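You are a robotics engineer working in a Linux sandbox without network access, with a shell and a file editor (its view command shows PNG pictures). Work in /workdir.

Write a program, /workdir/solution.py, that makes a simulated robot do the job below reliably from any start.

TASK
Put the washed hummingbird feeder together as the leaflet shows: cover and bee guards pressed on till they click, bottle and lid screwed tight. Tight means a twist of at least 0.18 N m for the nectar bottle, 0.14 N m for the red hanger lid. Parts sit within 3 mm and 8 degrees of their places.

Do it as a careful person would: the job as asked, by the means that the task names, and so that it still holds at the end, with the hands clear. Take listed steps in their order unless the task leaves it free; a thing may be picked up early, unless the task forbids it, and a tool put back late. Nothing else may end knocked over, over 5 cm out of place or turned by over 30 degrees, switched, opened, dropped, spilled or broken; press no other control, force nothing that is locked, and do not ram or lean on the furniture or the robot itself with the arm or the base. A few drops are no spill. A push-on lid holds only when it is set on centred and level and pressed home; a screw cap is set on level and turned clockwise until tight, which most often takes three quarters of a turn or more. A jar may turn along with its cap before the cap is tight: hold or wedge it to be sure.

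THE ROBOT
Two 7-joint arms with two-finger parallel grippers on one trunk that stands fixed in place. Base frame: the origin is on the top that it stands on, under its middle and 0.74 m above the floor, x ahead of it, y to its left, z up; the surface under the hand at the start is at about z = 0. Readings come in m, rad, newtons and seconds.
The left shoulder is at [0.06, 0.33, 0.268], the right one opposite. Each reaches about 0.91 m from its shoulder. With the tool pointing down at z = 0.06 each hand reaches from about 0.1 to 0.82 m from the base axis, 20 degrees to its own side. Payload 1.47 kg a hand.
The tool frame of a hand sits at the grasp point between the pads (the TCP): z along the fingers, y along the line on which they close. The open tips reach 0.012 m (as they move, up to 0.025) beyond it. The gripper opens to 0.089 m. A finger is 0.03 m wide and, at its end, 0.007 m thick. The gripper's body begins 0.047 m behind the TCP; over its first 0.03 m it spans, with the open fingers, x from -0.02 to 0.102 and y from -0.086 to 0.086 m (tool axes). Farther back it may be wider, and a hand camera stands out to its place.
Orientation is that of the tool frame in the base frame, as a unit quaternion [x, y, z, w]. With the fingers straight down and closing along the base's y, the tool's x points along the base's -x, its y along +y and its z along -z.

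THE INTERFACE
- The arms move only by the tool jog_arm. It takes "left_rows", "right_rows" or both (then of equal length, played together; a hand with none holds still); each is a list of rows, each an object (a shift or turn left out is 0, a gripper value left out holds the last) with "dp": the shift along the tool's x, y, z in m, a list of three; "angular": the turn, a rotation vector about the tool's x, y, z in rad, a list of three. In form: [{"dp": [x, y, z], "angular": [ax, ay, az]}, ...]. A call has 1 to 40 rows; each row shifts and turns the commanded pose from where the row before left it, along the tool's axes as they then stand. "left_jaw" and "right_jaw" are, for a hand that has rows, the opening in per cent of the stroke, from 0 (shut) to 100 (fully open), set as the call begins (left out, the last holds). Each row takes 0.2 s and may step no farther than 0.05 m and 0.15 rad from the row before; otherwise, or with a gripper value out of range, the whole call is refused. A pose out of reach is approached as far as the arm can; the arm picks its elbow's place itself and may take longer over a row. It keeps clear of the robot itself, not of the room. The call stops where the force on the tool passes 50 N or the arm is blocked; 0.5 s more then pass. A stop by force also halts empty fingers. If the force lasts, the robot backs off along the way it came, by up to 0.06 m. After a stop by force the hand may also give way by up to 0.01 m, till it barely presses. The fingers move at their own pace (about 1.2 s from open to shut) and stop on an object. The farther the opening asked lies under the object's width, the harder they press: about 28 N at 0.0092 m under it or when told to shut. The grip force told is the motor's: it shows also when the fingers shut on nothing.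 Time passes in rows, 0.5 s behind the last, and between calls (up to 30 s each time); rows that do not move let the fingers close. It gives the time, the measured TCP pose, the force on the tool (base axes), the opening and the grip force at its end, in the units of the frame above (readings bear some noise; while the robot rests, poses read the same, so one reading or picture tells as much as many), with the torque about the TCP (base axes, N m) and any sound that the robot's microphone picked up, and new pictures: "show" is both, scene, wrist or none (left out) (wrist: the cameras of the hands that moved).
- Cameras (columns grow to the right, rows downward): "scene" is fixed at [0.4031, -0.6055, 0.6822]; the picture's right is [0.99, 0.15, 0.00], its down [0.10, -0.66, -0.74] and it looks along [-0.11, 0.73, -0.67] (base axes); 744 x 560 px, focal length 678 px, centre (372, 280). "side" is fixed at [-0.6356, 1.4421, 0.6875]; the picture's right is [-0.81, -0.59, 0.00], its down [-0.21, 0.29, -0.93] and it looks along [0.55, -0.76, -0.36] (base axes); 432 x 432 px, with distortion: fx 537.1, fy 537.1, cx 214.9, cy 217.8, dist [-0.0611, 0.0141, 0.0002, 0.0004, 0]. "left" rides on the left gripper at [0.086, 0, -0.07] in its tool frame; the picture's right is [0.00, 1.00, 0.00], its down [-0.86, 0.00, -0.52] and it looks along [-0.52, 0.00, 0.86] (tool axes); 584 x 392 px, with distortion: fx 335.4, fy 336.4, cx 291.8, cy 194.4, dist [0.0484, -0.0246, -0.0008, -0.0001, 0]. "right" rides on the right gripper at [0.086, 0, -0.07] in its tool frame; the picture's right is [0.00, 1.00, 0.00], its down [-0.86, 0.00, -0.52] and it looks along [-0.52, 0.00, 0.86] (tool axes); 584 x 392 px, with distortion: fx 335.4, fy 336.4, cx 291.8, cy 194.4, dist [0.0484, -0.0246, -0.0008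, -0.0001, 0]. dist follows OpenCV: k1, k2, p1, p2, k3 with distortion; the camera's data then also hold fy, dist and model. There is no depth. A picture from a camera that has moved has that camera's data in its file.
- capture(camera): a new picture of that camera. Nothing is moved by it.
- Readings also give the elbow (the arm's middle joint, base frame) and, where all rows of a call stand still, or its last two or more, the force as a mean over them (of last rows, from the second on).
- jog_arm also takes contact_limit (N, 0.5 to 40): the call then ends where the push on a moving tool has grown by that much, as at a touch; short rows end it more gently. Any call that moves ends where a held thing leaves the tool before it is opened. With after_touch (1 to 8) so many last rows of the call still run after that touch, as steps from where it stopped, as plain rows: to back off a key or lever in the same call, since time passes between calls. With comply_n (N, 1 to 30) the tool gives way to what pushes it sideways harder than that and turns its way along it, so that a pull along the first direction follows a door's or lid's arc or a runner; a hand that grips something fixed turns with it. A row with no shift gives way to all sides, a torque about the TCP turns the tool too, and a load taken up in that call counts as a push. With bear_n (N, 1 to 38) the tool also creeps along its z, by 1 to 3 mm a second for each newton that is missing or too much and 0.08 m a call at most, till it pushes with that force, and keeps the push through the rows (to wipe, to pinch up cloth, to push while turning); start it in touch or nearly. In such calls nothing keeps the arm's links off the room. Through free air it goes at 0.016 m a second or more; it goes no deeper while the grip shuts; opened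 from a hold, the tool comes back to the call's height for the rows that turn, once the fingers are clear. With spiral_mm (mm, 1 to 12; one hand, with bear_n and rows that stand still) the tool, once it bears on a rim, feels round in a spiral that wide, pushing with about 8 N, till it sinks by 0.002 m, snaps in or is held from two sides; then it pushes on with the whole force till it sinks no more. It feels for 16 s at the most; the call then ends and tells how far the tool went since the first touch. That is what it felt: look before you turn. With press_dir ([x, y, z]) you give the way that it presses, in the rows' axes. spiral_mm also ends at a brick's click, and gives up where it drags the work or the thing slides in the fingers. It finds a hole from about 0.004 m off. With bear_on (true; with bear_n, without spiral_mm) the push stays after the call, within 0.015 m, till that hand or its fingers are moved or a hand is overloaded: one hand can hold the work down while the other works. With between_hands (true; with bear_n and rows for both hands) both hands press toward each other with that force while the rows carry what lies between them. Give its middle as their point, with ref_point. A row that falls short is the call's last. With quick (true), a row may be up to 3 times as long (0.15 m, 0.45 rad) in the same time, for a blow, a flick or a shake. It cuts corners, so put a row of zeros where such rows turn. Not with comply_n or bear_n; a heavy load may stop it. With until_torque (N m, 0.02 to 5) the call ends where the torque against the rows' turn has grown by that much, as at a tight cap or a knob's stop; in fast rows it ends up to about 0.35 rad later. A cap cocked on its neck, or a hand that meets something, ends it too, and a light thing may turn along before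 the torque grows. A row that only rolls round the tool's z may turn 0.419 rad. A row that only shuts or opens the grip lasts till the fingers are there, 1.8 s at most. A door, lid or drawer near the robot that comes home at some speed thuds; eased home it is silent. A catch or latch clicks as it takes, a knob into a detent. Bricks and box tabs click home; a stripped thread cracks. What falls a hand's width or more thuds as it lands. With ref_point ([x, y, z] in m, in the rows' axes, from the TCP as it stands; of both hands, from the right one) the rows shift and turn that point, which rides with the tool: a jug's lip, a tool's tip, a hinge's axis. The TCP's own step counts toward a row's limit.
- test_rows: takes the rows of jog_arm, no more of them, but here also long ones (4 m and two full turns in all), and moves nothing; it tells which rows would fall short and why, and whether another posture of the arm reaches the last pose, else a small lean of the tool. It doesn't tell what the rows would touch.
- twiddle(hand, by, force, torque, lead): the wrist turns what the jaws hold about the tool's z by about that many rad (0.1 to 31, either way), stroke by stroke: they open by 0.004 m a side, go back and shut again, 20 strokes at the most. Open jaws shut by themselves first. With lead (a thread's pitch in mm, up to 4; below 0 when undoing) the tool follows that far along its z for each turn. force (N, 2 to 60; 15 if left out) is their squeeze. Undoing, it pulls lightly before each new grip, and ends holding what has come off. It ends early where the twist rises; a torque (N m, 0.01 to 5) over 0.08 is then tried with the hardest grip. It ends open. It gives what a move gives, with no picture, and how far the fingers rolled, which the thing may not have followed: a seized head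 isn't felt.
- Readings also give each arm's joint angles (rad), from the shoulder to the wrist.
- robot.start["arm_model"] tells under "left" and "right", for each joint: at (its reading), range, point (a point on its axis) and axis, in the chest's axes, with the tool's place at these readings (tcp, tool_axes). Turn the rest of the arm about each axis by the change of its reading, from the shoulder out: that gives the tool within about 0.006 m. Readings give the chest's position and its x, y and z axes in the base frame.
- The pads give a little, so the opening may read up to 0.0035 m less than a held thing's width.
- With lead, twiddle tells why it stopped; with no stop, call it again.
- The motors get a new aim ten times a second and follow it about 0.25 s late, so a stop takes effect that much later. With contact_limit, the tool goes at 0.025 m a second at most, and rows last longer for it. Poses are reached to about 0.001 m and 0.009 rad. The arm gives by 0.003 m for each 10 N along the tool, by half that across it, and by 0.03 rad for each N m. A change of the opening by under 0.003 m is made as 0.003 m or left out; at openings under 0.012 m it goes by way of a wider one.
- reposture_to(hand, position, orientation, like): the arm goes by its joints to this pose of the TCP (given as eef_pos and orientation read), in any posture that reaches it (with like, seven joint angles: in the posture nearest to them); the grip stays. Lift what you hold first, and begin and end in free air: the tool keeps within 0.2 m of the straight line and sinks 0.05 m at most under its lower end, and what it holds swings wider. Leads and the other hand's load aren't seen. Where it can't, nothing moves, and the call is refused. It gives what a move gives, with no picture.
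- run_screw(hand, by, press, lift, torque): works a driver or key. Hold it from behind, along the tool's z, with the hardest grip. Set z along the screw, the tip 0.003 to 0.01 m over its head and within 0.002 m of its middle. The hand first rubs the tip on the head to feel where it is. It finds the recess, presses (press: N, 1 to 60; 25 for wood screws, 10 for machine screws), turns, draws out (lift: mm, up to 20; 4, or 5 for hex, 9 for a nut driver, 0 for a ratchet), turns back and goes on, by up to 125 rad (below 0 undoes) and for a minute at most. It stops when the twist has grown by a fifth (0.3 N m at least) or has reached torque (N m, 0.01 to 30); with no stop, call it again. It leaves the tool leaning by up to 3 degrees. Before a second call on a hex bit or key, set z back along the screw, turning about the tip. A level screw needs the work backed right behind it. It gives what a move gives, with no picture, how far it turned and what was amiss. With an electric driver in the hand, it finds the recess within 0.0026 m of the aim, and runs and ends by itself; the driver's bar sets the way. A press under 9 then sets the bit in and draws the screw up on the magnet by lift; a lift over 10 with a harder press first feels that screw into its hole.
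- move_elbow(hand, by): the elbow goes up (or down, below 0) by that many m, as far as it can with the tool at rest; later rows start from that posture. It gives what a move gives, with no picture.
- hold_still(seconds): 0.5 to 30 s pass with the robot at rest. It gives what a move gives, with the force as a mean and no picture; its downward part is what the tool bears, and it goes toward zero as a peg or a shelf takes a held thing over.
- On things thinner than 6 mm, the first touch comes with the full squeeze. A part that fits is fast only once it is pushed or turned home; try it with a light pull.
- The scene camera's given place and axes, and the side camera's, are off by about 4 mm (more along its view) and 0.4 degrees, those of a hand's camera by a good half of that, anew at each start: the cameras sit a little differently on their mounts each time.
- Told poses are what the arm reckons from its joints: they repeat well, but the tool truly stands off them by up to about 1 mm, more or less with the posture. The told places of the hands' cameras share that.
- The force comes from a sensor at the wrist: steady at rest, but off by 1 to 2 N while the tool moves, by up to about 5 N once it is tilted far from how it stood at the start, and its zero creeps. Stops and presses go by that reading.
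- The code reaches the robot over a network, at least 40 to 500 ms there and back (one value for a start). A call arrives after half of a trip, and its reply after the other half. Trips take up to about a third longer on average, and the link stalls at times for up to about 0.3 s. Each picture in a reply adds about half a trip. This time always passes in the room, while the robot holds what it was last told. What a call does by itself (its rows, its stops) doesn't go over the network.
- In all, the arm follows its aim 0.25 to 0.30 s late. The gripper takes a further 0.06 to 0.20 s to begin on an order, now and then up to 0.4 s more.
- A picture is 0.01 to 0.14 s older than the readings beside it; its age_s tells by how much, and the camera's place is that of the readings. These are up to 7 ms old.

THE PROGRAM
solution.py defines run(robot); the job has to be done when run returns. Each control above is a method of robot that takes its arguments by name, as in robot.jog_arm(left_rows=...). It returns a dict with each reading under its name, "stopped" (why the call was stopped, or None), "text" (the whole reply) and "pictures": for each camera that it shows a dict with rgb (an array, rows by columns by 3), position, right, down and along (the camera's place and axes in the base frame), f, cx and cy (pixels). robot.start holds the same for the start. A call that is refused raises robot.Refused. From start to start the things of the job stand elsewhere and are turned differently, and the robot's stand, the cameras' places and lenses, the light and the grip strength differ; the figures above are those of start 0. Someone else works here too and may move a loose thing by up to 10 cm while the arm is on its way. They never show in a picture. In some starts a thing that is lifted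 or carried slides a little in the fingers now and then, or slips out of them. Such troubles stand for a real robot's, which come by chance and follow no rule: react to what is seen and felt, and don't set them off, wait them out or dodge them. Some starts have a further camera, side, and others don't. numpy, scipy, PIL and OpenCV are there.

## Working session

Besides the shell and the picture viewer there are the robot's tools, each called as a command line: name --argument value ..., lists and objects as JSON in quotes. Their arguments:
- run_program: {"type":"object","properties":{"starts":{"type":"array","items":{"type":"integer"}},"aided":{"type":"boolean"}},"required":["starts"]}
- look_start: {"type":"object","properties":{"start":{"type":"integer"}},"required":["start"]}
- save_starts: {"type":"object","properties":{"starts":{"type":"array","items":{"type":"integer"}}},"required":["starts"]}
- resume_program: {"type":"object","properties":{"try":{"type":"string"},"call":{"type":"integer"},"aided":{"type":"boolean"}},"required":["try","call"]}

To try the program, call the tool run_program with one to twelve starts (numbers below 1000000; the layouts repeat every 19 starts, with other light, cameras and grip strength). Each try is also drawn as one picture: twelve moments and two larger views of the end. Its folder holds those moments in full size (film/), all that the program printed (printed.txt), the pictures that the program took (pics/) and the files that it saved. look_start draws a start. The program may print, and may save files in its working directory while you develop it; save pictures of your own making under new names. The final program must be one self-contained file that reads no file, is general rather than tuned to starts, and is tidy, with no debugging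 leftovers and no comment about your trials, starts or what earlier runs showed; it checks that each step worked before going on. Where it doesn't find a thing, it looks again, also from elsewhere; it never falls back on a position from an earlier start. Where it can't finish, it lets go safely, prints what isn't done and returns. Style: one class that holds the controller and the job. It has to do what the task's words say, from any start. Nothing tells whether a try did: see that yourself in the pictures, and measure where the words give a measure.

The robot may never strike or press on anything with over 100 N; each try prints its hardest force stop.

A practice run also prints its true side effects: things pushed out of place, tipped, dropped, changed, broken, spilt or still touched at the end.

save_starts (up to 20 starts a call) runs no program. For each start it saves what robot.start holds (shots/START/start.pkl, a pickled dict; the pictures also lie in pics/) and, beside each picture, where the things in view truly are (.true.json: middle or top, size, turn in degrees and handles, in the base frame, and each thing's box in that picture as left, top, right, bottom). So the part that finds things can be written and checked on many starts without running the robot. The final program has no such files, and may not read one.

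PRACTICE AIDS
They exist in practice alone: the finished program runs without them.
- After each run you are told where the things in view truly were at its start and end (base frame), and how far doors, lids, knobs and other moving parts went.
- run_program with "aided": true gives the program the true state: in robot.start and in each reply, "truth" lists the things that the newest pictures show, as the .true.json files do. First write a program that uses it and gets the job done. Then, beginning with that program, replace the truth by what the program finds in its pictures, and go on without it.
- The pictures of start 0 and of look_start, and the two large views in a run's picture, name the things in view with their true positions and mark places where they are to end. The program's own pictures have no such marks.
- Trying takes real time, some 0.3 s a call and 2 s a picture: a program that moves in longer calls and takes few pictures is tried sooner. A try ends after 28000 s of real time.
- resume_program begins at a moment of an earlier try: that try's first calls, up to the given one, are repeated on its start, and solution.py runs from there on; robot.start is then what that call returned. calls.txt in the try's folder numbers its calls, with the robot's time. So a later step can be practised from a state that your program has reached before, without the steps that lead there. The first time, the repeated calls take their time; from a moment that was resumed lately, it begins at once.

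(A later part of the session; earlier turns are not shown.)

```bash
cd /workdir && sed -n 900,1420p solution.py
```

```text
            if not self.shows(view, pixel + window).all():
                continue
            depths = self.sample(smooth, pixel + window)
            if depths.max() > 18:
                pixels = pixel + window[np.argmax(depths)] + window
                weights = np.maximum(self.sample(pits, pixels) - 0.5 * depths.max(), 0) + 1e-9
                mark = self.unproject(view, weights @ pixels / weights.sum(), top[2])[0]
                if apart(mark, top) < 0.0015:
                    marks[index] = mark
        if len(marks) < 2:
            return None
        seen, model = np.array(list(marks.values())), placed(pose, tops[list(marks)])
        arms, targets = model - model.mean(axis=0), seen - seen.mean(axis=0)
        twist = turn(np.arctan2(np.cross(arms, targets)[:, 2].sum(), np.sum(arms * targets)) * UP)
        pose = seen.mean(axis=0) + twist @ (pose[0] - model.mean(axis=0)), twist @ pose[1]
        return SimpleNamespace(pose=pose, marks=marks,
                               error=np.abs(placed(pose, tops[list(marks)]) - seen).max())

    # ---------------------------------------------------------- finding things

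    def screen(self, view):
        """Mask what the robot, its loads and the leaflet hide of the table."""
        balls = [self.stand] + [self.robot_balls(hand) for hand in HANDS if hand != view.hand]
        circle = rings((1200, 0), points=10)
        for *centre, radius in np.vstack(balls):
            ray = centre - view.camera[0]
            facing = Rotation.align_vectors([ray], [UP])[0].as_matrix()
            if ray @ view.camera[1][:, 2] > 0.3 * np.linalg.norm(ray):
                self.hide(view, placed((centre, facing), circle * max(radius, 0.01)))
        for part in filter(None, self.held.values()):
            for piece in PERCH_PIECES if part.kind == "perch" else [bulk_points(part.kind)]:
                self.hide(view, placed(self.carried(part), piece))
        if self.leaflet is not None:
            foot = grid((-1.05, 1.05), (-1.1, 1), (0,)) * LEAFLET
            top = grid((-1.05, 1.05), (0.4,), (1.04,)) * LEAFLET
            corners = placed(self.leaflet, np.r_[foot, top])
            self.hide(view, np.vstack([np.linspace(first, second, 12) for first in corners for second in corners]))
        return view

    def overhead(self, view, image, height, cell):
        """An image laid onto the map at this height, and the cells that it shows."""
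        xs, ys = (np.arange(0, size, cell) + corner for corner, size in zip(MAP_CORNER, MAP_SIZE))
        points = np.stack(np.broadcast_arrays(xs[:, None], ys, height), axis=-1)
        pixels = np.nan_to_num(self.project(view, points), nan=-9.0).clip(-9, 9999).astype(np.float32)
        return (cv2.remap(image, pixels, None, cv2.INTER_LINEAR),
                cv2.remap(1 - view.hidden, pixels, None, cv2.INTER_NEAREST) > 0)

    def find_leaflet(self, views):
        """The leaflet's pose by its red drawings on white paper, and the votes for it."""
        cell, spots = 0.008, on_sheet(RED_SPOTS + BLANK_SPOTS)
        layers = [0] * len(spots)
        for view in views:
            rgb = cv2.GaussianBlur(view.rgb, (0, 0), 1)
            logs = np.log(rgb + 8)
            span = view.focal[0] * 0.01 / max(np.linalg.norm(view.camera[0] - [0.5, 0, 0.1]), 0.4)
            red = cv2.GaussianBlur(np.clip((logs[..., 0] - logs[..., 1:].max(axis=2) - 0.2) / 0.3, 0, 1), (0, 0), span)
            blue = logs[..., 2] - np.median(logs[..., 2])
            pale = np.clip(2.5 - np.ptp(logs, axis=2) / 0.15, 0, 1) * np.clip(blue / 0.4 + 0.5, 0, 1)
            drawn = np.minimum(np.sqrt(red) * cv2.GaussianBlur(pale, (0, 0), 3 * span) / 0.35, 1)
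            for index, spot in enumerate(spots):
                image, bias = (drawn, 0.3) if index < len(RED_SPOTS) else (pale * (1 - red) ** 2, 0.8)
                laid, shown = self.overhead(view, image, spot[2], cell)
                layers[index] = layers[index] + (laid - bias) * shown
        most, pose = -np.inf, None
        for yaw in np.arange(0, 360, 2) * DEGREE:
            votes = sum(np.roll(layer, np.round(-spot[:2] / cell).astype(int), (0, 1))
                        for layer, spot in zip(layers, spots @ turn(yaw * UP).T))
            peak = np.unravel_index(np.argmax(votes), votes.shape)
            if votes[peak] > most:
                most, pose = votes[peak], (np.r_[MAP_CORNER + cell * np.array(peak), 0], turn(yaw * UP))
        return pose, most

    def refine_leaflet(self, view):
        sheet = on_sheet(list(product(np.linspace(-210, 210, 9), np.linspace(0, 300, 7))))
        found = self.match(view, view.rgb[..., 2], lambda at: self.contour(view, placed(at, sheet))[:2],
                           self.leaflet, [0.004, 0.004, 0, 0, 0, 0.04], 9, contrast=12)
        if found.quality * found.seen > 0.2:
            self.leaflet = found.pose

    def blobs(self, view, kinds):
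        """Kinds and places of whatever has the colour and size of one of these kinds, the plainest first."""
        cell, plane = 0.0025, 0.012
        laid, shown = self.overhead(view, np.log(cv2.GaussianBlur(view.rgb, (0, 0), 0.8) + 8), plane, cell)
        shown = shown.astype(np.float32)
        radii = np.hypot(*np.mgrid[-35:36, -35:36]) * cell
        for kind in kinds:
            inner, outer, height, least = BLOBS[kind]
            tint, means, sure = laid @ np.float32(LOOKS[kind]["colour"]) * shown, [], shown > 0
            for low, high in (inner, outer):
                ring = np.float32((radii >= low) & (radii <= high))
                cover = cv2.filter2D(shown, -1, ring / ring.sum(), borderType=cv2.BORDER_CONSTANT)
                total = cv2.filter2D(tint, -1, ring / ring.sum(), borderType=cv2.BORDER_CONSTANT)
                means.append(total / np.maximum(cover, 0.1))
                sure &= cover > 0.5
            excess = (means[0] - means[1]) * sure
            peaks = np.argwhere((excess > least) & (excess == maximum_filter(excess, int(2 * outer[1] / cell))))
            spots = np.c_[MAP_CORNER + cell * peaks, np.full(len(peaks), plane)]
            spots += (spots - view.camera[0]) * (plane - height) / (view.camera[0][2] - plane)
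            reach = cdist(spots[:, :2], [self.shoulder(hand)[:2] for hand in HANDS]).min(axis=1)
            strengths = excess[tuple(peaks.T)] * (reach < 0.95) * (self.from_leaflet(spots) > -0.02)
            for index in np.argsort(-strengths)[:COUNT[kind] + 4]:
                if strengths[index] > 0:
                    yield kind, spots[index] * [1, 1, 0]

    def rail(self, view):
        """The match of the perch's green rail, by which the feeder shows whatever is on it."""
        cell, logs = 0.0025, np.log(cv2.GaussianBlur(view.rgb, (0, 0), 0.8) + 8)
        green = np.clip((logs[..., 1] - logs[..., ::2].mean(axis=2)) / 0.25, 0, 1)
        laid, shown = self.overhead(view, green, 0.006, cell)
        beside = np.abs(np.hypot(*np.mgrid[-40:41, -40:41]) * cell - 0.0824)
        votes = cv2.filter2D(laid * shown, -1, np.float32((beside < 0.003) - 0.5 * (np.abs(beside - 0.011) < 0.003)))
        peak = np.unravel_index(np.argmax(votes), votes.shape)
        return self.fit(view, "rail", (np.r_[MAP_CORNER + cell * np.array(peak), 0], np.eye(3)), 0.004)

    def fit_unturned(self, view, kind, spot):
        """Match a part near a spot, however it is turned; one that was lost or put down may have toppled."""
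        def merit(found):
            return found.quality + 0.6 * self.darkness(view, kind, found.pose) - doubt * is_toppled(kind, found.pose)

        doubt = max(np.linalg.norm(spot - view.camera[0]) - 0.15, 0.05)
        within, matches = 0.003 + 0.1 * BULK[kind][0][0] + 0.005 * (kind == "bottle"), []
        for tilt in RESTS.get(kind, (0,))[:None if kind in self.missed else 1]:
            around = azimuth(spot) / DEGREE + np.arange(-75, 90 if kind == "seal" else 270, 30)
            yaws = around if tilt % 180 else (0, 24, 48) if kind == "flower" else (0,)
            poses = [resting(kind, spot, tipped(yaw * DEGREE, tilt * DEGREE)) for yaw in yaws]
            rough = sorted((self.fit(view, kind, pose, within) for pose in poses), key=merit)
            matches += rough[-1:] + [self.fit(view, kind, found.pose, within) for found in rough[-3:]]
        return max(matches, key=merit)

    def credible(self, view, kind, found):
        """Whether a match is good enough to be taken for a part."""
        if kind == "flower":
            return found.seen > 0.55 and found.quality > 0.7 and found.contrast > 35
        if kind == "guard":
            pixels = self.project(view, placed(found.pose, rings((5.5, 7), points=12)))
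            red, green, blue = (np.median(self.sample(view.rgb[..., channel], pixels)) for channel in range(3))
            if min(red, green) < 1.35 * blue or green < 0.5 * red:
                return False
        if kind == "seal" and is_toppled(kind, found.pose):
            return found.seen > 0.5 and found.quality > 0.85
        return found.seen > 0.5 and found.quality > (0.45 if kind in ("basin", "perch", "cover") else 0.56)

    @staticmethod
    def sure(part):
        return part.trust > 0.5 and part.blur < 0.008

    def lacks(self, kind):
        """Whether any part of this kind is not accounted for, or cannot be taken where it is."""
        return sum(part.kind == kind and (part.fitted or self.sure(part) and part.awkward < 2)
                   for part in self.parts) < COUNT[kind]

    def loose(self, kind):
        return [part for part in self.parts if part.kind == kind and not part.fitted]

    def fitted(self, kind):
        return [part for part in self.parts if part.kind == kind and part.fitted]

    def anchor(self):
        """The part by which the feeder is known: its uppermost large one."""
        return next((parts[0] for parts in map(self.fitted, ("cover", "perch", "basin")) if parts), None)

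    def feeder(self):
        """The feeder's pose: the middle of its underside, with x toward a port."""
        anchor = self.anchor()
        return anchor.pose[0] * [1, 1, 0], anchor.pose[1]

    def relocate(self, part, pose):
        """Note where a part is; the feeder moves as one."""
        motion = chained(pose, inverse(part.pose))
        for other in self.parts:
            if part.fitted and other.fitted:
                other.pose = chained(motion, other.pose)
        part.pose = pose

    def forget(self, part):
        self.missed[part.kind] = middle(self.carried(part), part.kind)
        self.parts.remove(part)
        self.held = {hand: None if load is part else load for hand, load in self.held.items()}

    def notice(self, view):
        """Bring the list of parts up to date with a picture."""
        self.screen(view)
        anchor, sighted = self.anchor(), []
        built = [part for part in self.parts if part.fitted and self.fitted("perch")]
        if built:
            found = self.rail(view)
            if found.quality > 0.35 and found.seen > 0.25:
                found.pose = raised(found.pose, anchor.pose[0][2])
                self.enter(view, anchor.kind, found, anchor)
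        busy = Counter(part.kind for part in built + list(filter(None, self.held.values())))
        for kind, spot in self.blobs(self.without(view, built), [kind for kind in BLOBS if busy[kind] < COUNT[kind]]):
            if all(apart(spot, middle(part.pose, part.kind)) > 0.8 * BULK[part.kind][0][0] + 0.005
                   for part in built + sighted):
                found = self.fit_unturned(view, kind, spot)
                if self.credible(view, kind, found):
                    sighted.append(self.enter(view, kind, found, anchor if kind == "basin" else None))
        for part in list(self.parts):
            if part not in sighted and part not in self.held.values() and not part.fitted:
                self.review(view, part)

    def review(self, view, part):
        """Correct or drop the entry of a part that a picture ought to show as it is known, but does not."""
        blur = self.blur(view, part.pose)
        known = self.fit(view, part.kind, part.pose, part.blur + blur)
        if known.seen > 0.5 and known.quality < 0.6 and blur < 1.5 * part.blur + 0.006:
            found = self.fit_unturned(view, part.kind, middle(part.pose, part.kind))
            if found.quality > max(known.quality + 0.2, 0.7) and self.credible(view, part.kind, found):
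                self.enter(view, part.kind, found, part)
            elif known.quality < 0.3 and known.seen > 0.9:
                self.forget(part)

    @staticmethod
    def blur(view, pose):
        """How far off a place may be that this picture tells; a fixed camera may look on at a slant."""
        distance = np.linalg.norm(pose[0] - view.camera[0])
        return 0.012 * distance if view.hand else 0.012 * distance ** 2 / view.camera[0][2] + 0.005

    def enter(self, view, kind, found, part=None):
        """Enter a sighting in the list, as a known part's or a new one's."""
        def offset(part):
            return apart(middle(part.pose, kind), spot)

        blur, spot = self.blur(view, found.pose), middle(found.pose, kind)
        part = part or min((part for part in self.loose(kind) if part not in self.held.values()
                            and offset(part) < 1.2 * BULK[kind][0][0] + part.blur + blur), key=offset, default=None)
        if part is None:
            part = SimpleNamespace(number=next(self.numbers), kind=kind, pose=found.pose, fitted=False,
                                   blur=blur, trust=0.0, awkward=0, tight=False,
                                   grip=None, in_hand=None, gripped=None, load=0.0)
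            self.parts.append(part)
        if blur <= 1.3 * part.blur or offset(part) > blur + part.blur:
            self.relocate(part, (found.pose[0], found.pose[1] if kind in RESTS else part.pose[1]))
            part.blur = blur
        part.trust = max(part.trust, found.quality - 10 * blur)
        return part

    def inspect(self, spot, turned=0.0):
        """Look at a spot from a hand high over it; give the picture, or None if no hand can take one."""
        options = []
        for hand, tilt, aside, distance in product(HANDS, (30, 15, 45, 0, 60), (0, 0.7, -0.7, 1.5, -1.5), (0.45, 0.33)):
            rotation = heading(azimuth(spot - self.shoulder(hand)) + aside + turned, tilt * DEGREE)
            position = spot - distance * (rotation @ MOUNT[1])[:, 2] - rotation @ MOUNT[0]
            cost = abs(tilt - 30) / 100 + abs(aside) / 5 - distance + 2 * bool(self.held[hand])
            options.append((cost + apart(spot, self.shoulder(hand)), hand, [(position, rotation)]))
        plan = self.choose(self.plans(options, STROKE, margin=0.04))
        if plan is None:
            return None
        self.travel(plan)
        view = self.open_look(plan.hand)
        self.refine_leaflet(view)
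        self.notice(view)
        return view

    def open_look(self, hand, pose=None):
        """Take a picture, with an empty hand wide open; its fingers then show how the camera sits."""
< truncated lines 256-267 >
...and]
        known.append((quality, *mount[0], *turn_between(MOUNT[1], mount[1])))
        best = np.median([entry[1:] for entry in known if entry[0] > max(known)[0] - 0.12], axis=0)
        self.mounts[view.hand] = best[:3], turn(best[3:]) @ MOUNT[1]
        view.camera = chained(view.tool, self.mounts[view.hand])

    def scene(self):
        return self.view(self.call("capture", camera="scene")["pictures"]["scene"])

    def search(self, done, near, within=2.0):
        """Look over the table, twice if need be, till something is done: first where a missing
        part seems to be, then outward from a spot."""
        if not done():
            self.notice(self.scene())
        for turned in (0.0, 1.2):
            spots = grid(np.arange(0, 0.95, 0.07), np.arange(-0.7, 0.71, 0.07), (0.01,))
            reach = cdist(spots[:, :2], [self.shoulder(hand)[:2] for hand in HANDS]).min(axis=1)
            spots = spots[(reach > 0.08) & (reach < 0.9) & (self.from_leaflet(spots) > 0.01)
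                          & (np.linalg.norm(spots - near, axis=1) < within)]
            while len(spots) and not done():
                leads = [part.pose[0] for part in sorted(self.parts, key=lambda part: -part.trust)
                         if self.lacks(part.kind) and not self.sure(part) and cdist([part.pose[0]], spots).min() < 0.06]
                first = leads[0] if leads else spots[np.argmin(np.linalg.norm(spots - near, axis=1))]
                distances = np.linalg.norm(spots - first, axis=1)
                view = self.inspect(first if leads else spots[distances < 0.18].mean(axis=0), turned)
                unseen = distances > 0.08
                if view is not None:
                    patches = self.project(view, spots[:, None] + rings((30, 0), points=4))
                    unseen &= ~self.shows(view, patches).all(axis=1)
                    if not done():
                        self.notice(self.scene())
                spots = spots[unseen]
        return done()

    def orient(self):
        """Find the leaflet, which stands at the back of the work place; if it does not show well, look round."""
        for hand in HANDS:
            self.adjust_mount(self.first_views[hand])
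        views = [self.screen(view) for view in self.first_views.values()]
        pose, votes = self.find_leaflet(views)
        for hand in HANDS * 3:
            if votes > 9.5:
                break
            (position, rotation), joints = self.tool(hand), self.joints(hand)
            roll = turn(-1.3 * np.sign(joints[6]) * self.forward(hand, joints)[2][6])
            views.append(self.screen(self.look(hand, (np.r_[position[:2], 0.38], roll @ rotation))))
            pose, votes = self.find_leaflet(views)
        self.note_leaflet(pose)
        for view in views:
            self.refine_leaflet(view)
        for view in views["side" in self.first_views:]:
            self.notice(view)

    def survey(self):
        """Find the parts; where they lie tells how far the table reaches."""
        if self.search(lambda: not any(map(self.lacks, COUNT)), self.leaflet[0] / 2):
            self.parts = [part for kind, number in COUNT.items() for part in sorted(
                filter(self.sure, self.loose(kind)), key=lambda part: -part.trust)[:number]]
        self.tabletop = [*(part.pose[0] for part in filter(self.sure, self.parts)),
                         *placed(self.leaflet, grid((-1, 1), (0,), (0,)) * LEAFLET),
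                         *(spot for hand in HANDS for spot in (self.shoulder(hand), self.first_views[hand].tool[0]))]

    # ------------------------------------------------------ taking and putting

    def holder(self, part):
        return next((hand for hand in HANDS if self.held[hand] is part), None)

    def carried(self, part):
        """Where a part is now, be it in a hand or not."""
        hand = self.holder(part)
        return chained(self.tool(hand), part.in_hand) if hand else part.pose

    def builders(self, spot, spare=0.0):
        """The hands that can do all the work on a feeder at this spot, or that much off it."""
        def able(hand):
            out = azimuth(spot - self.shoulder(hand))
            return 0.26 + spare < apart(spot, self.shoulder(hand)) < 0.65 - spare and all(
                self.postures(hand, [(spot + aside * level(out) + height * UP, heading(out))])
                for aside, height in ((-0.041 - spare, 0.06), (0.041 + spare, 0.13), (spare, 0.24)))

        return [hand for hand in HANDS if able(hand)]

    @staticmethod
    def grasps(kind, pose, purpose):
        """Tool poses that grip a part, each with a cost, in order to "fit" it to the feeder,
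        to "right" it where it has toppled, or just to "move" it from an awkward place."""
        grip, own, foot = grip_for(kind, pose, purpose), azimuth(pose[1][:, 0]), azimuth(-pose[1][:, 2])
        if purpose == ("fit" if is_toppled(kind, pose) else "right"):
            return
        if kind == "bottle":
            fitting = purpose == "fit"
            ways = product((0,), (45, 38, 52), (0,)) if fitting else product((0, np.pi), (0, 20, 40, -20), (0, 15, -15))
            for about, tilt, roll in ways:
                rotation = turn(roll * DEGREE * level(foot)) @ heading(foot + about, tilt * DEGREE)
                position = placed(pose, [0, 0, 0.08 if fitting else 0.068]) - 0.008 * rotation[:, 2]
                yield (abs(tilt - 45 * fitting) + 2 * abs(roll)) / 50, (position, rotation)
            return
        first, step = dict(cover=(own + np.pi / 4, 90), flower=(own + np.pi / 2, 36)).get(
            kind, (0, 7.5 if purpose == "move" else 15))
        lying = is_toppled(kind, pose) and pose[1][2, 2] > -0.9
        if lying:
            first, step = foot, 360 if purpose == "right" else 180 if kind == "lid" else 15
        elif is_toppled(kind, pose):
            first, step = 0, 15
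        tilts = dict(fit=(0,), right=(55,) if kind == "flower" else (55, 45), move=(0, 12, 22, 33, 45, 55))[purpose]
        aside = dict(perch=0.0577, basin=0.0545).get(kind, 0)
        for yaw, tilt, side in product(first + np.arange(0, 360, step) * DEGREE, tilts, (1, -1) if aside else (1,)):
            rotation, tips = heading(yaw, tilt * DEGREE), [0, 0, tip_depth(grip.width + 0.006 * (kind == "seal"))]
            spot = middle(pose, kind) * [1, 1, 0] + side * aside * rotation[:, 1] + grip.tips * UP
            if kind == "lid" and is_toppled(kind, pose):
                spot, tips = middle(pose, kind), [0, 0, 0.008]
            elif tilt:
                tips[0] = -0.015
                spot -= 0.0024 / np.tan(2 * tilt * DEGREE) * level(yaw)
                spot[2] = 0.0005 if grip.tips < 0.003 else grip.tips
            yield abs(tilt - tilts[0]) / 50 + lying * abs(np.sin(2 * (yaw - foot))), (spot - rotation @ tips, rotation)

    def grasp_plans(self, part, hands, purpose, pose=None):
        """Plans for gripping a part. A grip that has been tried before ranks lower; where none was
        found before, the fingers may use up the margins that things are given. A small part in an
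        awkward place is approached along the fingers, and any other from above."""
        pose = pose or part.pose
        grip, options = grip_for(part.kind, pose, purpose), []
        for (cost, tool), hand in product(self.grasps(part.kind, pose, purpose), hands):
            cost += abs(apart(tool[0], self.shoulder(hand)) - 0.45) + 0.5 * apart(tool[0], self.tool(hand)[0])
            cost += 0.3 * sum(is_close(tool, tried, 0.01, 0.1) for tried in self.grips_tried)
            way = -tool[1][:, 2] if purpose == "move" and BULK[part.kind][0][0] < 0.02 else UP
            options.append((cost, hand, [stood_off(tool, grip.over), raised(tool, 0.02, way), tool]))
        return self.plans(options, grip.open, [part], -0.005 if part.awkward and purpose == "move" else 0.001)

    def measure(self, view, part):
        """Measure a loose part in a near picture."""
        self.notice(view)
        if part not in self.parts:
            raise Setback(f"the {part.kind} is no longer where it was")
        found = self.fit(view, part.kind, part.pose, 0.003)
        if found.quality < 0.35:
            self.forget(part)
            raise Setback(f"the {part.kind} does not show where it was")
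        part.pose, part.blur = found.pose, self.blur(view, found.pose)
        if part.kind == "cover":
            marks = self.port_marks(view, part.pose)
            part.pose = marks.pose if marks else part.pose

    def approach(self, part, hands, purpose):
        """Bring a hand over a part, till a look shows that it is well placed to grip it."""
        plan = self.choose(self.grasp_plans(part, hands, purpose))
        for _ in range(6):
            if plan is None:
                return None
            hand = plan.hand
            self.travel(plan)
            self.measure(self.open_look(hand, plan.poses[0]), part)
            plan = (self.choose(self.grasp_plans(part, [hand], purpose))
                    or self.choose(self.grasp_plans(part, hands, purpose)))
            if plan and plan.hand == hand and is_close(self.tool(hand), plan.poses[0], 0.018, 0.4):
                return plan
        raise Setback(f"the hand does not get lined up with the {part.kind}")

    def pick(self, part, hands, purpose):
        """Take a loose part and lift it; tell whether any of these hands has a grip on it."""
        plan = self.approach(part, hands, purpose)
        if plan is None:
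            return False
        hand, grip = plan.hand, grip_for(part.kind, part.pose, purpose)
        hold = chained(inverse(part.pose), plan.poses[-1])
        self.jog(hand, plan.poses[0], gap=grip.open)
        way = (plan.poses[1][0] - plan.poses[2][0]) / 0.02
        above = 0.055 if part.kind == "bottle" else BULK[part.kind][-1][2] + 0.012 / way[2]
        view = self.look(hand, raised(plan.poses[-1], above, way), step=0.015)
        found = self.fit(view, part.kind, part.pose, 0.003)
        if found.quality < 0.3 or apart(found.pose[0], part.pose[0]) > 0.004:
            raise Setback(f"the {part.kind} has moved")
        part.pose = found.pose
        tool = chained(part.pose, hold)
        self.grips_tried.append(tool)
        self.align(hand, raised(tool, above - 0.008, way))
        self.jog(hand, tool, step=0.004, still=2, contact_limit=6)
        slack = np.ptp(bulk_points(part.kind) @ part.pose[1][2]) / 2 if purpose == "move" else 0.0025
        if (self.tool(hand)[0] - tool[0]) @ way > slack:
            raise Setback(f"the fingers do not get down to the {part.kind}")
        self.jog(hand, gap=grip.shut)
        view = self.look(hand)
        widest = max(grip.width + 0.003, 0.02 * is_toppled(part.kind, part.pose))
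        if not grip.width - min(0.003, 0.5 * grip.width) < self.gap(hand) < widest:
            self.forget(part)
            raise Setback(f"the fingers did not get hold of the {part.kind}")
        part.in_hand = chained(inverse(view.tool), part.pose)
        if part.kind not in ("perch", "basin"):
            part.in_hand[0][1] = 0
        found = self.fit(view, part.kind, chained(view.tool, part.in_hand), 0.002)
        if found.quality > 0.5 and part.kind != "seal":
            part.in_hand = chained(inverse(view.tool), found.pose)
        self.held[hand], part.grip, part.gripped = part, grip, view
        self.jog(hand, raised(tool, 0.02, way), step=0.01)
        if not self.check_hold(self.look(hand, stood_off(tool, grip.over), step=0.015), part) and purpose == "fit":
            raise Setback(f"the {part.kind} has slid in the fingers")
        return True

    def sighted_hold(self, view, part):
        """How a large part sits in the fingers: as it was known to, unless a picture clearly shows otherwise."""
        def fit(pose):
            return self.fit(own, part.kind, pose, 0.003, spread)

        own = SimpleNamespace(**{**vars(view), "camera": chained(inverse(view.tool), view.camera)})
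        spread = [0.01, 0.0005, 0.01, 0.005, 0.15, 0.005] if part.kind == "bottle" else [0.003] * 3 + [0.05] * 3
        kept = self.fit(own, part.kind, part.in_hand, 0.001, [0.0001] * 3 + [0.001] * 3)
        best = near = fit(part.in_hand)
        for _ in range(3 * (part.kind == "bottle" or best.quality < 0.45)):
            slides = [(shift, turn([0, angle, 0])) for shift in grid((-0.004, 0.004), (0,), (-0.004, 0.004))
                      for angle in (-0.09, 0.09)]
            best = max([best] + [fit(chained(slide, best.pose)) for slide in slides], key=lambda found: found.quality)
        for found in (near, best):
            if found.quality > kept.quality + 0.12:
                kept = found
        return kept

    def steadiness(self, view, part):
        """How well a held part's edges lie where they lay when it was gripped, less how well they do elsewhere."""
        def ridges(picture):
            slopes = np.linalg.norm(np.gradient(cv2.GaussianBlur(np.sqrt(picture.rgb), (0, 0), 1), axis=0), axis=2)
            slopes = slopes / (slopes + 0.3)
            return slopes - cv2.blur(slopes, (1, 13))

        own = SimpleNamespace(**{**vars(view), "hidden": 0 * view.hidden})
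        self.hide(own, placed(self.carried(part), bulk_points(part.kind)))
        area, shifts = own.hidden > view.hidden, np.arange(-25, 26)
        before, now = ridges(part.gripped)[area], ridges(view)
        likeness = np.array([np.corrcoef(before, np.roll(now, shift, axis=0)[area])[0, 1] for shift in shifts])
        return likeness[np.abs(shifts) < 3].max() - likeness[np.abs(shifts) > 3].max()

    def check_hold(self, view, part):
        """See how a part now sits in the fingers; tell whether that is known well enough to fit it."""
        part.load = self.load(view.hand)
        if part.kind not in ("perch", "basin", "bottle"):
            return abs(view.gap - part.gripped.gap) < 0.0018 and self.steadiness(view, part) > -0.05
        found = self.sighted_hold(view, part)
        if found.quality > 0.45:
            part.in_hand = found.pose
        return found.quality > 0.35

    def release(self, hand, gap):
        part, self.held[hand] = self.held[hand], None
        part.pose = chained(self.tool(hand), part.in_hand)
        self.jog(hand, gap=gap)

    def free_spots(self, part, radius):
        """Spots on the table, among the things on it, that have this much room round them."""
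        spots = grid(np.arange(0.1, 0.8, 0.02), np.arange(-0.6, 0.6, 0.02), (0.004,))
        spots = spots[Delaunay(np.array(self.tabletop)[:, :2]).find_simplex(spots[:, :2]) >= 0]
        stand = cdist(spots[:, :2], self.stand[self.stand[:, 2] < 0.15, :2]).min(axis=1)
        room = np.min([self.from_parts(spots, [part]), self.from_leaflet(spots) - 0.04, stand - 0.13], axis=0)
        if part.kind != "basin":
            room = np.minimum(room, np.linalg.norm(spots - self.feeder()[0], axis=1) - 0.09)
        return spots[room > radius] * [1, 1, 0]
```

```bash
cd /workdir && sed -n 1420,1924p solution.py
```

```text
        return spots[room > radius] * [1, 1, 0]

    def over_spot(self, part, spot, rotation):
        """The tool pose in which a held part, turned so, or else the hand, is about to touch the table at a spot."""
        tool = chained(resting(part.kind, spot, rotation), inverse(part.in_hand))
        balls = self.hand_balls(tool, part.grip.width)
        return raised(tool, max(0, *(balls[:, 3] + 0.009 * (balls[:, 3] > 0.015) - balls[:, 2])))

    def put_down(self, part, spots, suits, righting=False):
        """Set a held part down as it lay, or else turned over, on the first of these spots that suits."""
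        hand, grip, rotation = self.holder(part), part.grip, part.pose[1]
        if righting:
            rotation = turn(-RIGHTING[part.kind] * DEGREE * part.gripped.tool[1][:, 1]) @ rotation
        for spot in spots:
            # A part that ends up on its side is best taken again with its underside facing away from the arm.
            out, options = level(azimuth(spot - self.shoulder(hand))), []
            for turned in (turn(yaw * UP) @ rotation for yaw in np.arange(0, 360, 30) * DEGREE):
                tool = self.over_spot(part, spot, turned)
                options.append((0.5 * turned[:, 2] @ out, hand, [raised(tool, grip.over), tool]))
            plan = self.choose(plan for plan in self.plans(options, grip.open, margin=0.008)
                               if suits(settled(part.kind, chained(plan.poses[-1], part.in_hand))))
            if plan:
                break
        else:
            raise Setback(f"there is no free spot for the {part.kind}")
        self.travel(plan)
        self.check_hold(self.look(hand, plan.poses[0]), part)
        self.jog(hand, raised(plan.poses[-1], 0.02), step=0.015)
        self.lower(hand, 0.024, 3)
        self.release(hand, grip.open)
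        self.lift(hand, grip.over, step=0.015)
        part.pose, part.blur, self.missed[part.kind] = settled(part.kind, part.pose), 0.007, spot
        if righting:
            self.forget(part)

    def set_aside(self, part, righting=False):
        """Put a held part where it can be taken well for what comes next."""
        def cost(spot):
            reach = min(max(abs(apart(spot, self.shoulder(hand)) - 0.46), 0.13) for hand in hands)
            return apart(spot, here) + 3 * reach + 2 * max(0.28 - spot[0], 0)

        def suits(pose):
            purpose = "right" if is_toppled(part.kind, pose) else "fit"
            return self.choose(islice(self.grasp_plans(part, hands, purpose, pose), 4))

        hands, here = self.builders(self.feeder()[0]) or HANDS, middle(self.carried(part), part.kind)
        radius = 0.06 if part.kind == "bottle" else 0.04 if righting else BULK[part.kind][0][0]
        spots = [spot for margin in (0.03, 0.012)
                 for spot in sorted(self.free_spots(part, radius + margin), key=cost)[:40]]
        self.put_down(part, spots, suits, righting)

    def find(self, kind):
        """The likeliest loose part of a kind. Any that is missing is looked for, on the feeder too."""
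        def complete():
            return not self.lacks(kind)

        near = self.missed.get(kind, self.leaflet[0])
        for diagonal in (0, 1) if self.fitted("cover") else ():
            if self.search(complete, near, 0.3 if apart(near, self.seat()) < 0.2 else 2.0):
                break
            before = self.seat()
            self.shed(diagonal)
            near = (before + self.seat()) / 2
        self.search(complete, near)
        if not self.loose(kind):
            raise Setback(f"no {kind} is to be seen")
        site = self.seat() if self.anchor() else self.leaflet[0]
        return max(self.loose(kind), key=lambda part: (
            min(part.trust, 0.8) - 0.1 * apart(part.pose[0], site) - part.awkward))

    def fetch(self, kind):
        """Take a part of this kind so that it can be fitted; it may first have to be righted or moved."""
        for _ in range(8):
            part = self.find(kind)
            if self.pick(part, self.builders(self.feeder()[0]) or HANDS, "fit"):
                return part
            if self.pick(part, HANDS, "right"):
                self.set_aside(part, righting=True)
            elif self.pick(part, HANDS, "move"):
                self.set_aside(part)
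            else:
                part.awkward += 1
                self.missed[kind] = middle(part.pose, kind)
                self.inspect(part.pose[0])
                raise Setback(f"the {kind} is out of reach")
        raise Setback(f"there is no room to grip the {kind}")

    # ----------------------------------------------------------- the assembly

    def spokes(self, view, pose):
        """The perch's pose, turned so that x runs along a spoke."""
        angles = np.arange(-45, 45, 1.0) * DEGREE
        spokes = rings((66, 4), (70, 4), (74, 4), points=4)
        pixels = self.project(view, np.array([placed(pose, spokes @ turn(angle * UP).T) for angle in angles]))
        shown = self.shows(view, pixels)
        green = self.sample(view.rgb @ np.float32(GREEN), pixels)
        score = ((green - np.median(green[shown])) * shown).sum(axis=1)
        return pose[0], pose[1] @ turn(angles[np.argmax(np.convolve(score, [1, 2, 2, 2, 1], "same"))] * UP)

    def measure_feeder(self, view):
        """Measure the feeder in a near picture; tell whether it shows."""
        anchor = self.anchor()
        self.notice(view)
        if anchor.kind == "cover":
            bare = self.without(view, self.fitted("flower") + self.fitted("guard") + self.fitted("lid"))
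            found = self.fit(bare, "cover", anchor.pose, 0.005)
        else:
            found = self.fit(view, "rim", self.feeder(), 0.005)
            found.pose = raised(found.pose, anchor.pose[0][2])
        if found.quality < 0.35 or found.seen < 0.12:
            return False
        self.relocate(anchor, found.pose)
        anchor.blur = self.blur(view, found.pose)
        if anchor.kind == "cover":
            tops = PORTS + [0.007 * UP * self.taken("guard", port) for port in range(4)]
            marks = self.port_marks(view, anchor.pose, tops)
            if marks and apart(marks.pose[0], anchor.pose[0]) < 0.001 + 0.001 * (len(marks.marks) > 2):
                self.relocate(anchor, marks.pose)
        return True

    def find_feeder(self):
        """Look for the feeder, which is not where it was."""
        anchor = self.anchor()
        anchor.trust = 0.0
        if not self.search(lambda: anchor.trust > 0.3, anchor.pose[0]):
            raise Setback("the feeder is not to be seen")

    def seat(self, port=None):
        """The middle of the feeder, or of one of its ports, on the table's level."""
        return placed(self.feeder(), [0, 0, 0] if port is None else PORTS[port] * [1, 1, 0])

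    def taken(self, kind, port):
        return any(apart(part.pose[0], self.seat(port)) < 0.01 for part in self.fitted(kind))

    def settings(self, part, port):
        """Tool poses that hold a part upright over its seat, on the table's level, with room for the fingers."""
        own = azimuth(self.feeder()[1][:, 0])
        across = azimuth(inverse(part.in_hand)[1][:, 1]) - np.pi / 2
        if port is not None:
            yaws = own + port * np.pi / 2 - across + np.array([0, np.pi])
        elif part.kind in ("cover", "seal"):
            yaws = own + (COVER_LEAD if part.kind == "cover" else np.pi / 4 - across) + np.arange(4) * np.pi / 2
        else:
            yaws = np.arange(0, 360, 15) * DEGREE
        return [chained((self.seat(port), turn(yaw * UP)), inverse(part.in_hand)) for yaw in yaws]

    def bring(self, part, port):
        """Carry a held part to its seat on the feeder and line it up just above."""
        hand, seat, shown = self.holder(part), SEATS[part.kind], False
        feeder = [other for other in self.parts if other.fitted]
        for _ in range(7):
            # The camera looks almost level past the bottle; it sees the feeder only from farther back.
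            back = 0.065 * (part.kind == "bottle" and not shown)
            options = [(0, hand, [(tool[0] + seat.over * UP - back * level(azimuth(tool[1][:, 2])), tool[1]),
                                  raised(tool, seat.entry), raised(tool, seat.stop)])
                       for tool in self.settings(part, port)]
            plan = self.choose(self.plans(options, seat.open, feeder))
            if plan is None:
                raise Setback(f"the {hand} hand cannot bring the {part.kind} to its place")
            if shown and is_close(self.tool(hand), plan.poses[0], 0.008, 0.15):
                return self.align(hand, raised(plan.poses[1], 0.004))
            self.travel(plan)
            view = self.look(hand, plan.poses[0])
            if not self.check_hold(view, part):
                raise Setback(f"the {part.kind} has slid in the fingers")
            if back or part.kind != "bottle":
                shown = self.measure_feeder(view)
            if not shown:
                self.find_feeder()
        raise Setback(f"the {part.kind} does not get lined up with its place")

    def height(self, part):
        return self.carried(part)[0][2]

    def is_fast(self, hand, part):
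        """Try a part with a light pull; if the feeder comes up with it, that is set down again."""
        self.lift(hand, 0.02, step=0.004, still=6)
        if self.load(hand) < part.load + 0.7:
            return False
        self.lower(hand, 0.025, 4)
        return True

    def sink(self, part):
        """Lower a held part into its seat; if it catches above that, let it feel its way in."""
        hand, seat = self.holder(part), SEATS[part.kind]
        for feeling in (None, None, dict(bear_n=5), dict(bear_n=8, spiral_mm=3)):
            if feeling:
                self.jog(hand, still=8, press_dir=(-UP @ self.tool(hand)[1]).tolist(), **feeling)
            if self.height(part) > seat.stop + seat.play:
                self.lower(hand, self.height(part) - seat.stop + 0.003, 2.5)
            if self.height(part) <= seat.stop + seat.play:
                return
        if not self.is_fast(hand, part):
            raise Setback(f"the {part.kind} does not go into its place")

    def press(self, hand, part):
        """Grip a seated part anew, higher up, and press it down harder and harder, till it has clicked and stays so."""
        grip, seat = part.grip, SEATS[part.kind]
        height = seat.stop + grip.tips + 0.002 + tip_depth(grip.width)
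        for rounds in count():
            position, rotation = self.tool(hand)
            hold = np.r_[position[:2], height], heading(azimuth(rotation[:, 0]))
            self.jog(hand, gap=seat.open)
            if self.clicked:
                return
            self.jog(hand, raised(hold, 0.014), step=0.015)
            self.align(hand, raised(hold, 0.002))
            self.jog(hand, hold, still=1)
            self.take_hold(hand, part)
            if rounds == 4:
                break
            for force in PRESSES[part.kind]:
                if not self.clicked:
                    self.jog(hand, still=8, bear_n=force)
        part.in_hand = chained(inverse(hold), (np.r_[position[:2], seat.stop], part.pose[1]))
        if not self.is_fast(hand, part):
            self.held[hand], part.fitted = part, False
            raise Setback(f"the {part.kind} does not click")
        self.jog(hand, gap=seat.open)

    def attach(self, part, port):
        """Note that a part has become one of the feeder."""
        part.pose = self.seat(port) + SEATS[part.kind].home * UP, turn(azimuth(part.pose[1][:, 0]) * UP)
        part.fitted = True

    def site_basin(self):
        """See that the basin stands where the feeder can be built, and move it if not."""
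        def cost(spot):
            return (apart(spot, basin.pose[0]) - 10 * min(self.from_parts(spot[None])[0], 0.115)
                    + sum(max(abs(apart(spot, self.shoulder(hand)) - 0.47), 0.12) for hand in HANDS))

        basin = self.find("basin")
        if self.from_parts(basin.pose[0][None], [basin])[0] < 0.096 or not self.builders(basin.pose[0], 0.03):
            if not self.pick(basin, HANDS, "fit") and not self.pick(basin, HANDS, "move"):
                raise Setback("the basin is out of reach")
            spots = sorted(self.free_spots(basin, 0.095), key=cost)
            self.put_down(basin, (spot for spot in spots if self.builders(spot, 0.04)), lambda pose: True)
        basin.fitted = True

    def shedding(self, diagonal):
        """Plans that take the feeder by its socket, between the ports, carry it to a free spot and
        tip it to either side. Once the bottle is on, it is taken by that and only carried."""
        feeder, tall = [part for part in self.parts if part.fitted], bool(self.fitted("bottle"))
        height = SCREWS["bottle"].stroke if tall else SOCKET.tips + tip_depth(SOCKET.width)
        here, own = self.seat(), azimuth(self.feeder()[1][:, 0]) + (diagonal + 0.5) * np.pi / 2
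        spots = sorted(self.free_spots(self.anchor(), 0.1), key=lambda spot: apart(spot, here))
        for spot in [*islice((spot for spot in spots[::3] if self.builders(spot, 0.03)), 8), here]:
            options = []
            for hand, flip, yaw in product(HANDS, (0, np.pi), np.arange(0, 360, 45) * DEGREE):
                start, end = (here + height * UP, heading(own + flip)), (spot + height * UP, heading(yaw))
                poses = [raised(start, 0.1), start, *((position + 0.08 * UP, heading(angle)) for position, angle in zip(
                    np.linspace(start[0], end[0], 3), own + flip + np.linspace(0, wrapped(yaw - own - flip), 3)))]
                for angle in [0] if tall else np.array([0, 1, 2, 3, 2, 1, 0, -1, -2, -3, -2, -1, 0]) * TIPPING / 3:
                    pivot = spot + BULK["perch"][0][0] * np.sign(angle) * end[1][:, 1]
                    rotation = turn(angle * np.cross(UP, end[1][:, 1]))
                    poses.append(chained((pivot + 0.006 * UP, rotation), (end[0] - pivot, end[1])))
                options.append((abs(wrapped(yaw - own - flip)), hand, poses))
            yield from self.plans(options, 0.08 if tall else SOCKET.open, feeder)

    def shed(self, diagonal):
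        """Free any part that has fallen onto the feeder or in behind its rail."""
        grip = GRIPS["bottle"] if self.fitted("bottle") else SOCKET
        plan = self.choose(self.shedding(diagonal))
        if plan is None:
            return
        hand, before, (over, hold, *way) = plan.hand, self.feeder(), plan.poses
        self.travel(plan)
        if not self.measure_feeder(self.open_look(hand, over)):
            return self.find_feeder()
        hold = chained(self.feeder(), chained(inverse(before), hold))
        self.jog(hand, gap=grip.open)
        self.align(hand, raised(hold, 0.03))
        self.lower(hand, self.tool(hand)[0][2] - hold[0][2], 4)
        self.jog(hand, gap=0)
        for pose in way:
            if abs(self.gap(hand) - grip.width) > 0.003 or self.jog(hand, pose, step=0.015, swing=0.08, still=3):
                break
        else:
            self.lower(hand, 0.012, 4)
            shift = chained(way[-1], inverse(raised(hold, 0.006)))
            self.relocate(self.anchor(), chained(shift, self.anchor().pose))
        self.jog(hand, gap=grip.open)
        self.lift(hand, 0.1, step=0.015)
        if not self.measure_feeder(self.open_look(hand)):
            self.find_feeder()
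        for part in self.parts:
            part.awkward = 0

    def pat(self, hand):
        """Press with the shut finger tips on the socket, so that a seal that leans in it lies down."""
        self.jog(hand, gap=0)
        yaw = azimuth(self.tool(hand)[1][:, 0])
        for turned in (0, -np.sign(self.joints(hand)[6]) * 1.0):
            self.jog(hand, (self.seat() + 0.1 * UP, heading(yaw + turned)))
            self.lower(hand, 0.03, 5)
            self.lift(hand, 0.02)

    def is_seated(self, view, part):
        """Whether a picture shows a part in its place on the feeder."""
        shown = self.measure_feeder(view)
        if part.kind == "cover":
            return shown
        if part.kind == "perch":
            found = self.fit(view, "perch", part.pose, 0.005, [0.005] * 3 + [0.1, 0.1, 0])
            return found.quality > 0.4 and found.pose[1][2, 2] > np.cos(4 * DEGREE)
        if part.kind == "seal":
            top = placed(part.pose, rings((12.7, 6), points=24))
            pixels = self.project(view, top[np.argsort(cdist(top, [view.camera[0]])[:, 0])[12:]])
            red, green = (np.median(self.sample(view.rgb[..., channel], pixels)) + 8 for channel in (0, 1))
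            return red < 1.9 * green
        found = max((self.fit(view, part.kind, (part.pose[0], turn(yaw * DEGREE * UP)), 0.003) for yaw in (0, 24, 48)),
                    key=lambda found: found.quality)
        return found.quality * found.seen > 0.4 and apart(found.pose[0], part.pose[0]) < 0.005

    def check_seat(self, hand, part):
        """Rise and see that a part sits in its place; one that is screwed is felt instead, as that is done."""
        height = SEATS[part.kind].stop + inverse(part.in_hand)[0][2] + (0.09 if part.kind == "perch" else 0.07)
        self.lift(hand, height - self.tool(hand)[0][2], step=0.015)
        if part.kind in SCREWS:
            return
        for rise in (0, 0.03, 0.03):
            view = self.open_look(hand, raised(self.aim(hand), rise))
            if self.is_seated(view, part):
                if part.kind == "perch":
                    self.relocate(part, self.spokes(view, part.pose))
                return
        self.forget(part)
        raise Setback(f"the {part.kind} does not sit in its place")

    def fit_part(self, kind):
        """Fetch a part, set it in its place, and press it home if it is one that clicks."""
        part = self.fetch(kind)
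        hand, self.clicked = self.holder(part), False
        port = next(port for port in range(4) if not self.taken(kind, port)) if COUNT[kind] == 4 else None
        try:
            self.bring(part, port)
            self.sink(part)
            if kind in SCREWS:
                self.lower(hand, 0.003, 5)
            self.release(hand, SEATS[kind].open)
            self.attach(part, port)
        except Setback:
            # A part that slips out right over its seat may well have dropped into it.
            if part in self.parts or apart(self.missed[kind], self.seat(port)) > 0.015:
                raise
            self.parts.append(part)
            self.attach(part, port)
            if kind == "seal":
                self.pat(hand)
            self.jog(hand, gap=SEATS[kind].open)
            self.check_seat(hand, part)
            self.jog(hand, (np.r_[self.seat(port)[:2], self.tool(hand)[0][2]], self.tool(hand)[1]))
        if kind in PRESSES:
            self.press(hand, part)
        self.check_seat(hand, part)

    def over_feeder(self, heights):
        """A plan that brings an open hand upright over the feeder's middle, turned back as far as it can screw."""
        spot, feeder = self.seat(), [part for part in self.parts if part.fitted]
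        options = []
        for hand in HANDS:
            yaws = azimuth(spot - self.shoulder(hand)) + np.arange(2.2, -2.3, -0.2)
            turning = [self.hand_balls((spot + heights[-1] * UP, heading(yaw)), 0.08) for yaw in yaws]
            if self.room(np.vstack(turning), feeder) > 0.01:
                options.append((apart(self.tool(hand)[0], spot), hand,
                                [(spot + height * UP, heading(yaws[0])) for height in heights]))
        plan = self.choose(self.plans(options, 0.08, feeder))
        if plan is None:
            raise Setback("no hand has room to turn over the feeder")
        return plan

    def roll(self, hand, angle, step, **options):
        """Turn a tool about its own axis, clockwise as it looks; tell why it stopped, or None."""
        number = int(abs(angle) / step) + 1
        options[hand + "_rows"] = [dict(angular=[0, 0, angle / number])] * number
        self.aims.pop(hand, None)
        return self.call("jog_arm", **options)["stopped"]

    def turn_back(self, hand, angle):
        """Open the fingers and turn them back round what they held."""
        position = self.tool(hand)[0]
        self.jog(hand, gap=0.075)
        self.roll(hand, -angle, 0.4)
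        self.jog(hand, (position, heading(azimuth(self.tool(hand)[1][:, 0]))), still=1)

    def take_hold(self, hand, part):
        self.jog(hand, gap=0)
        if abs(self.gap(hand) - GRIPS[part.kind].width) > 0.004:
            self.forget(part)
            raise Setback(f"the {part.kind} is not in its place")

    def screw_in(self, hand, part):
        """Turn a part, stroke by stroke, till it meets its seat; the palm then feels that it is all the way down."""
        screw = SCREWS[part.kind]
        for _ in range(12):
            self.take_hold(hand, part)
            before = self.joints(hand)[6]
            stopped = self.roll(hand, STROKE_TURN, 0.148, bear_n=8, until_torque=0.07)
            self.turn_back(hand, abs(self.joints(hand)[6] - before))
            if stopped:
                self.lower(hand, self.tool(hand)[0][2] - screw.palm + 0.005, 3)
                if self.tool(hand)[0][2] < screw.palm + 0.0025:
                    return
                self.lift(hand, screw.stroke - self.tool(hand)[0][2])
                self.roll(hand, STROKE_TURN, 0.4)
                self.take_hold(hand, part)
                self.roll(hand, -STROKE_TURN, 0.148, bear_n=5)
        raise Setback(f"the {part.kind} does not screw in")

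    def screw(self, part):
        """Screw a part in, then tighten it while pressing the feeder to the table so that that stays."""
        screw = SCREWS[part.kind]
        plan = self.over_feeder((0.24, screw.stroke, screw.palm))
        hand = plan.hand
        self.travel(plan)
        if not self.measure_feeder(self.open_look(hand, plan.poses[0])):
            self.find_feeder()
            raise Setback("the feeder was not where it had been")
        self.align(hand, (self.seat() + (screw.stroke + 0.035) * UP, plan.poses[0][1]))
        self.lower(hand, self.tool(hand)[0][2] - screw.stroke, 5)
        self.screw_in(hand, part)
        self.lift(hand, max(screw.firm - self.tool(hand)[0][2], 0))
        self.take_hold(hand, part)
        for twist in screw.twists:
            self.jog(hand, still=8, bear_n=screw.push, bear_on=True)
            part.tight = bool(self.roll(hand, 0.7, 0.02, bear_n=screw.push, until_torque=twist))
            self.jog(hand, still=5)
        self.jog(hand, gap=0.08)
        self.lift(hand, 0.24 - self.tool(hand)[0][2], step=0.015)
        self.measure_feeder(self.open_look(hand))
        if not part.tight:
            raise Setback(f"the {part.kind} has not become tight")

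    # ------------------------------------------------------------------ the job

    def recover(self):
        """After a setback: rise clear of the work, and put down what a hand still holds."""
        for hand in HANDS:
            part = self.held[hand]
            if not part and self.gap(hand) < 0.07:
                self.jog(hand, gap=self.gap(hand) + 0.012)
            balls = self.robot_balls(hand)[12:]
            if min(self.room(balls), *(balls[:, 2] - balls[:, 3])) < 0.03:
                self.lift(hand, 0.06, step=0.015)
            if part:
                self.set_aside(part)

    def give_up(self):
        """Let go safely: on a free spot if that can be done, or else on whatever is below."""
        with suppress(Exception):
            self.recover()
        for hand, part in self.held.items():
            if part:
                with suppress(Setback, self.robot.Refused):
                    self.lower(hand, self.tool(hand)[0][2], 3)
                    self.release(hand, part.grip.open)
                with suppress(Setback, self.robot.Refused):
                    self.lift(hand, 0.1, step=0.015)

    def withdraw(self):
        """Take the hands well clear of the finished feeder."""
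        for hand in HANDS:
            with suppress(Setback, self.robot.Refused):
                self.follow(hand, self.parking(hand, np.array([[*self.seat()[:2], 0.1, 0.13]])) or [])

    def steps_left(self):
        """The steps that are still to do, in the leaflet's order, as (name, action)."""
        steps = [("finding the leaflet", self.orient)] * (self.leaflet is None)
        steps += [("finding the parts", self.survey)] * (not self.tabletop)
        for kind, number in COUNT.items():
            fitted = self.fitted(kind)
            action = self.site_basin if kind == "basin" else partial(self.fit_part, kind)
            steps += [(f"placing {kind} {index + 1} of {number}", action) for index in range(len(fitted), number)]
            if kind in SCREWS and not any(part.tight for part in fitted):
                steps.append((f"screwing the {kind} tight", partial(self.screw, *fitted)))
        return steps

    def run(self):
        """Do the steps in their order; one that fails is tried again from the state that it left."""
        setbacks, troubled = Counter(), False
        while (steps := self.steps_left()) and setbacks[steps[0][0]] < self.TRIES:
            name, action = steps[0]
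            try:
                if troubled:
                    self.recover()
                action()
                troubled = False
            except Exception as trouble:
                self.report(f"Setback in {name}: {trouble}")
                setbacks[name] += 1
                troubled = True
        if steps:
            self.give_up()
            self.report("Not done: " + ", ".join(name for name, _ in steps))
        else:
            self.withdraw()
            self.report("The feeder is put together.")

    @staticmethod
    def report(text):
        print(text)


def run(robot):
    FeederJob(robot).run()
```

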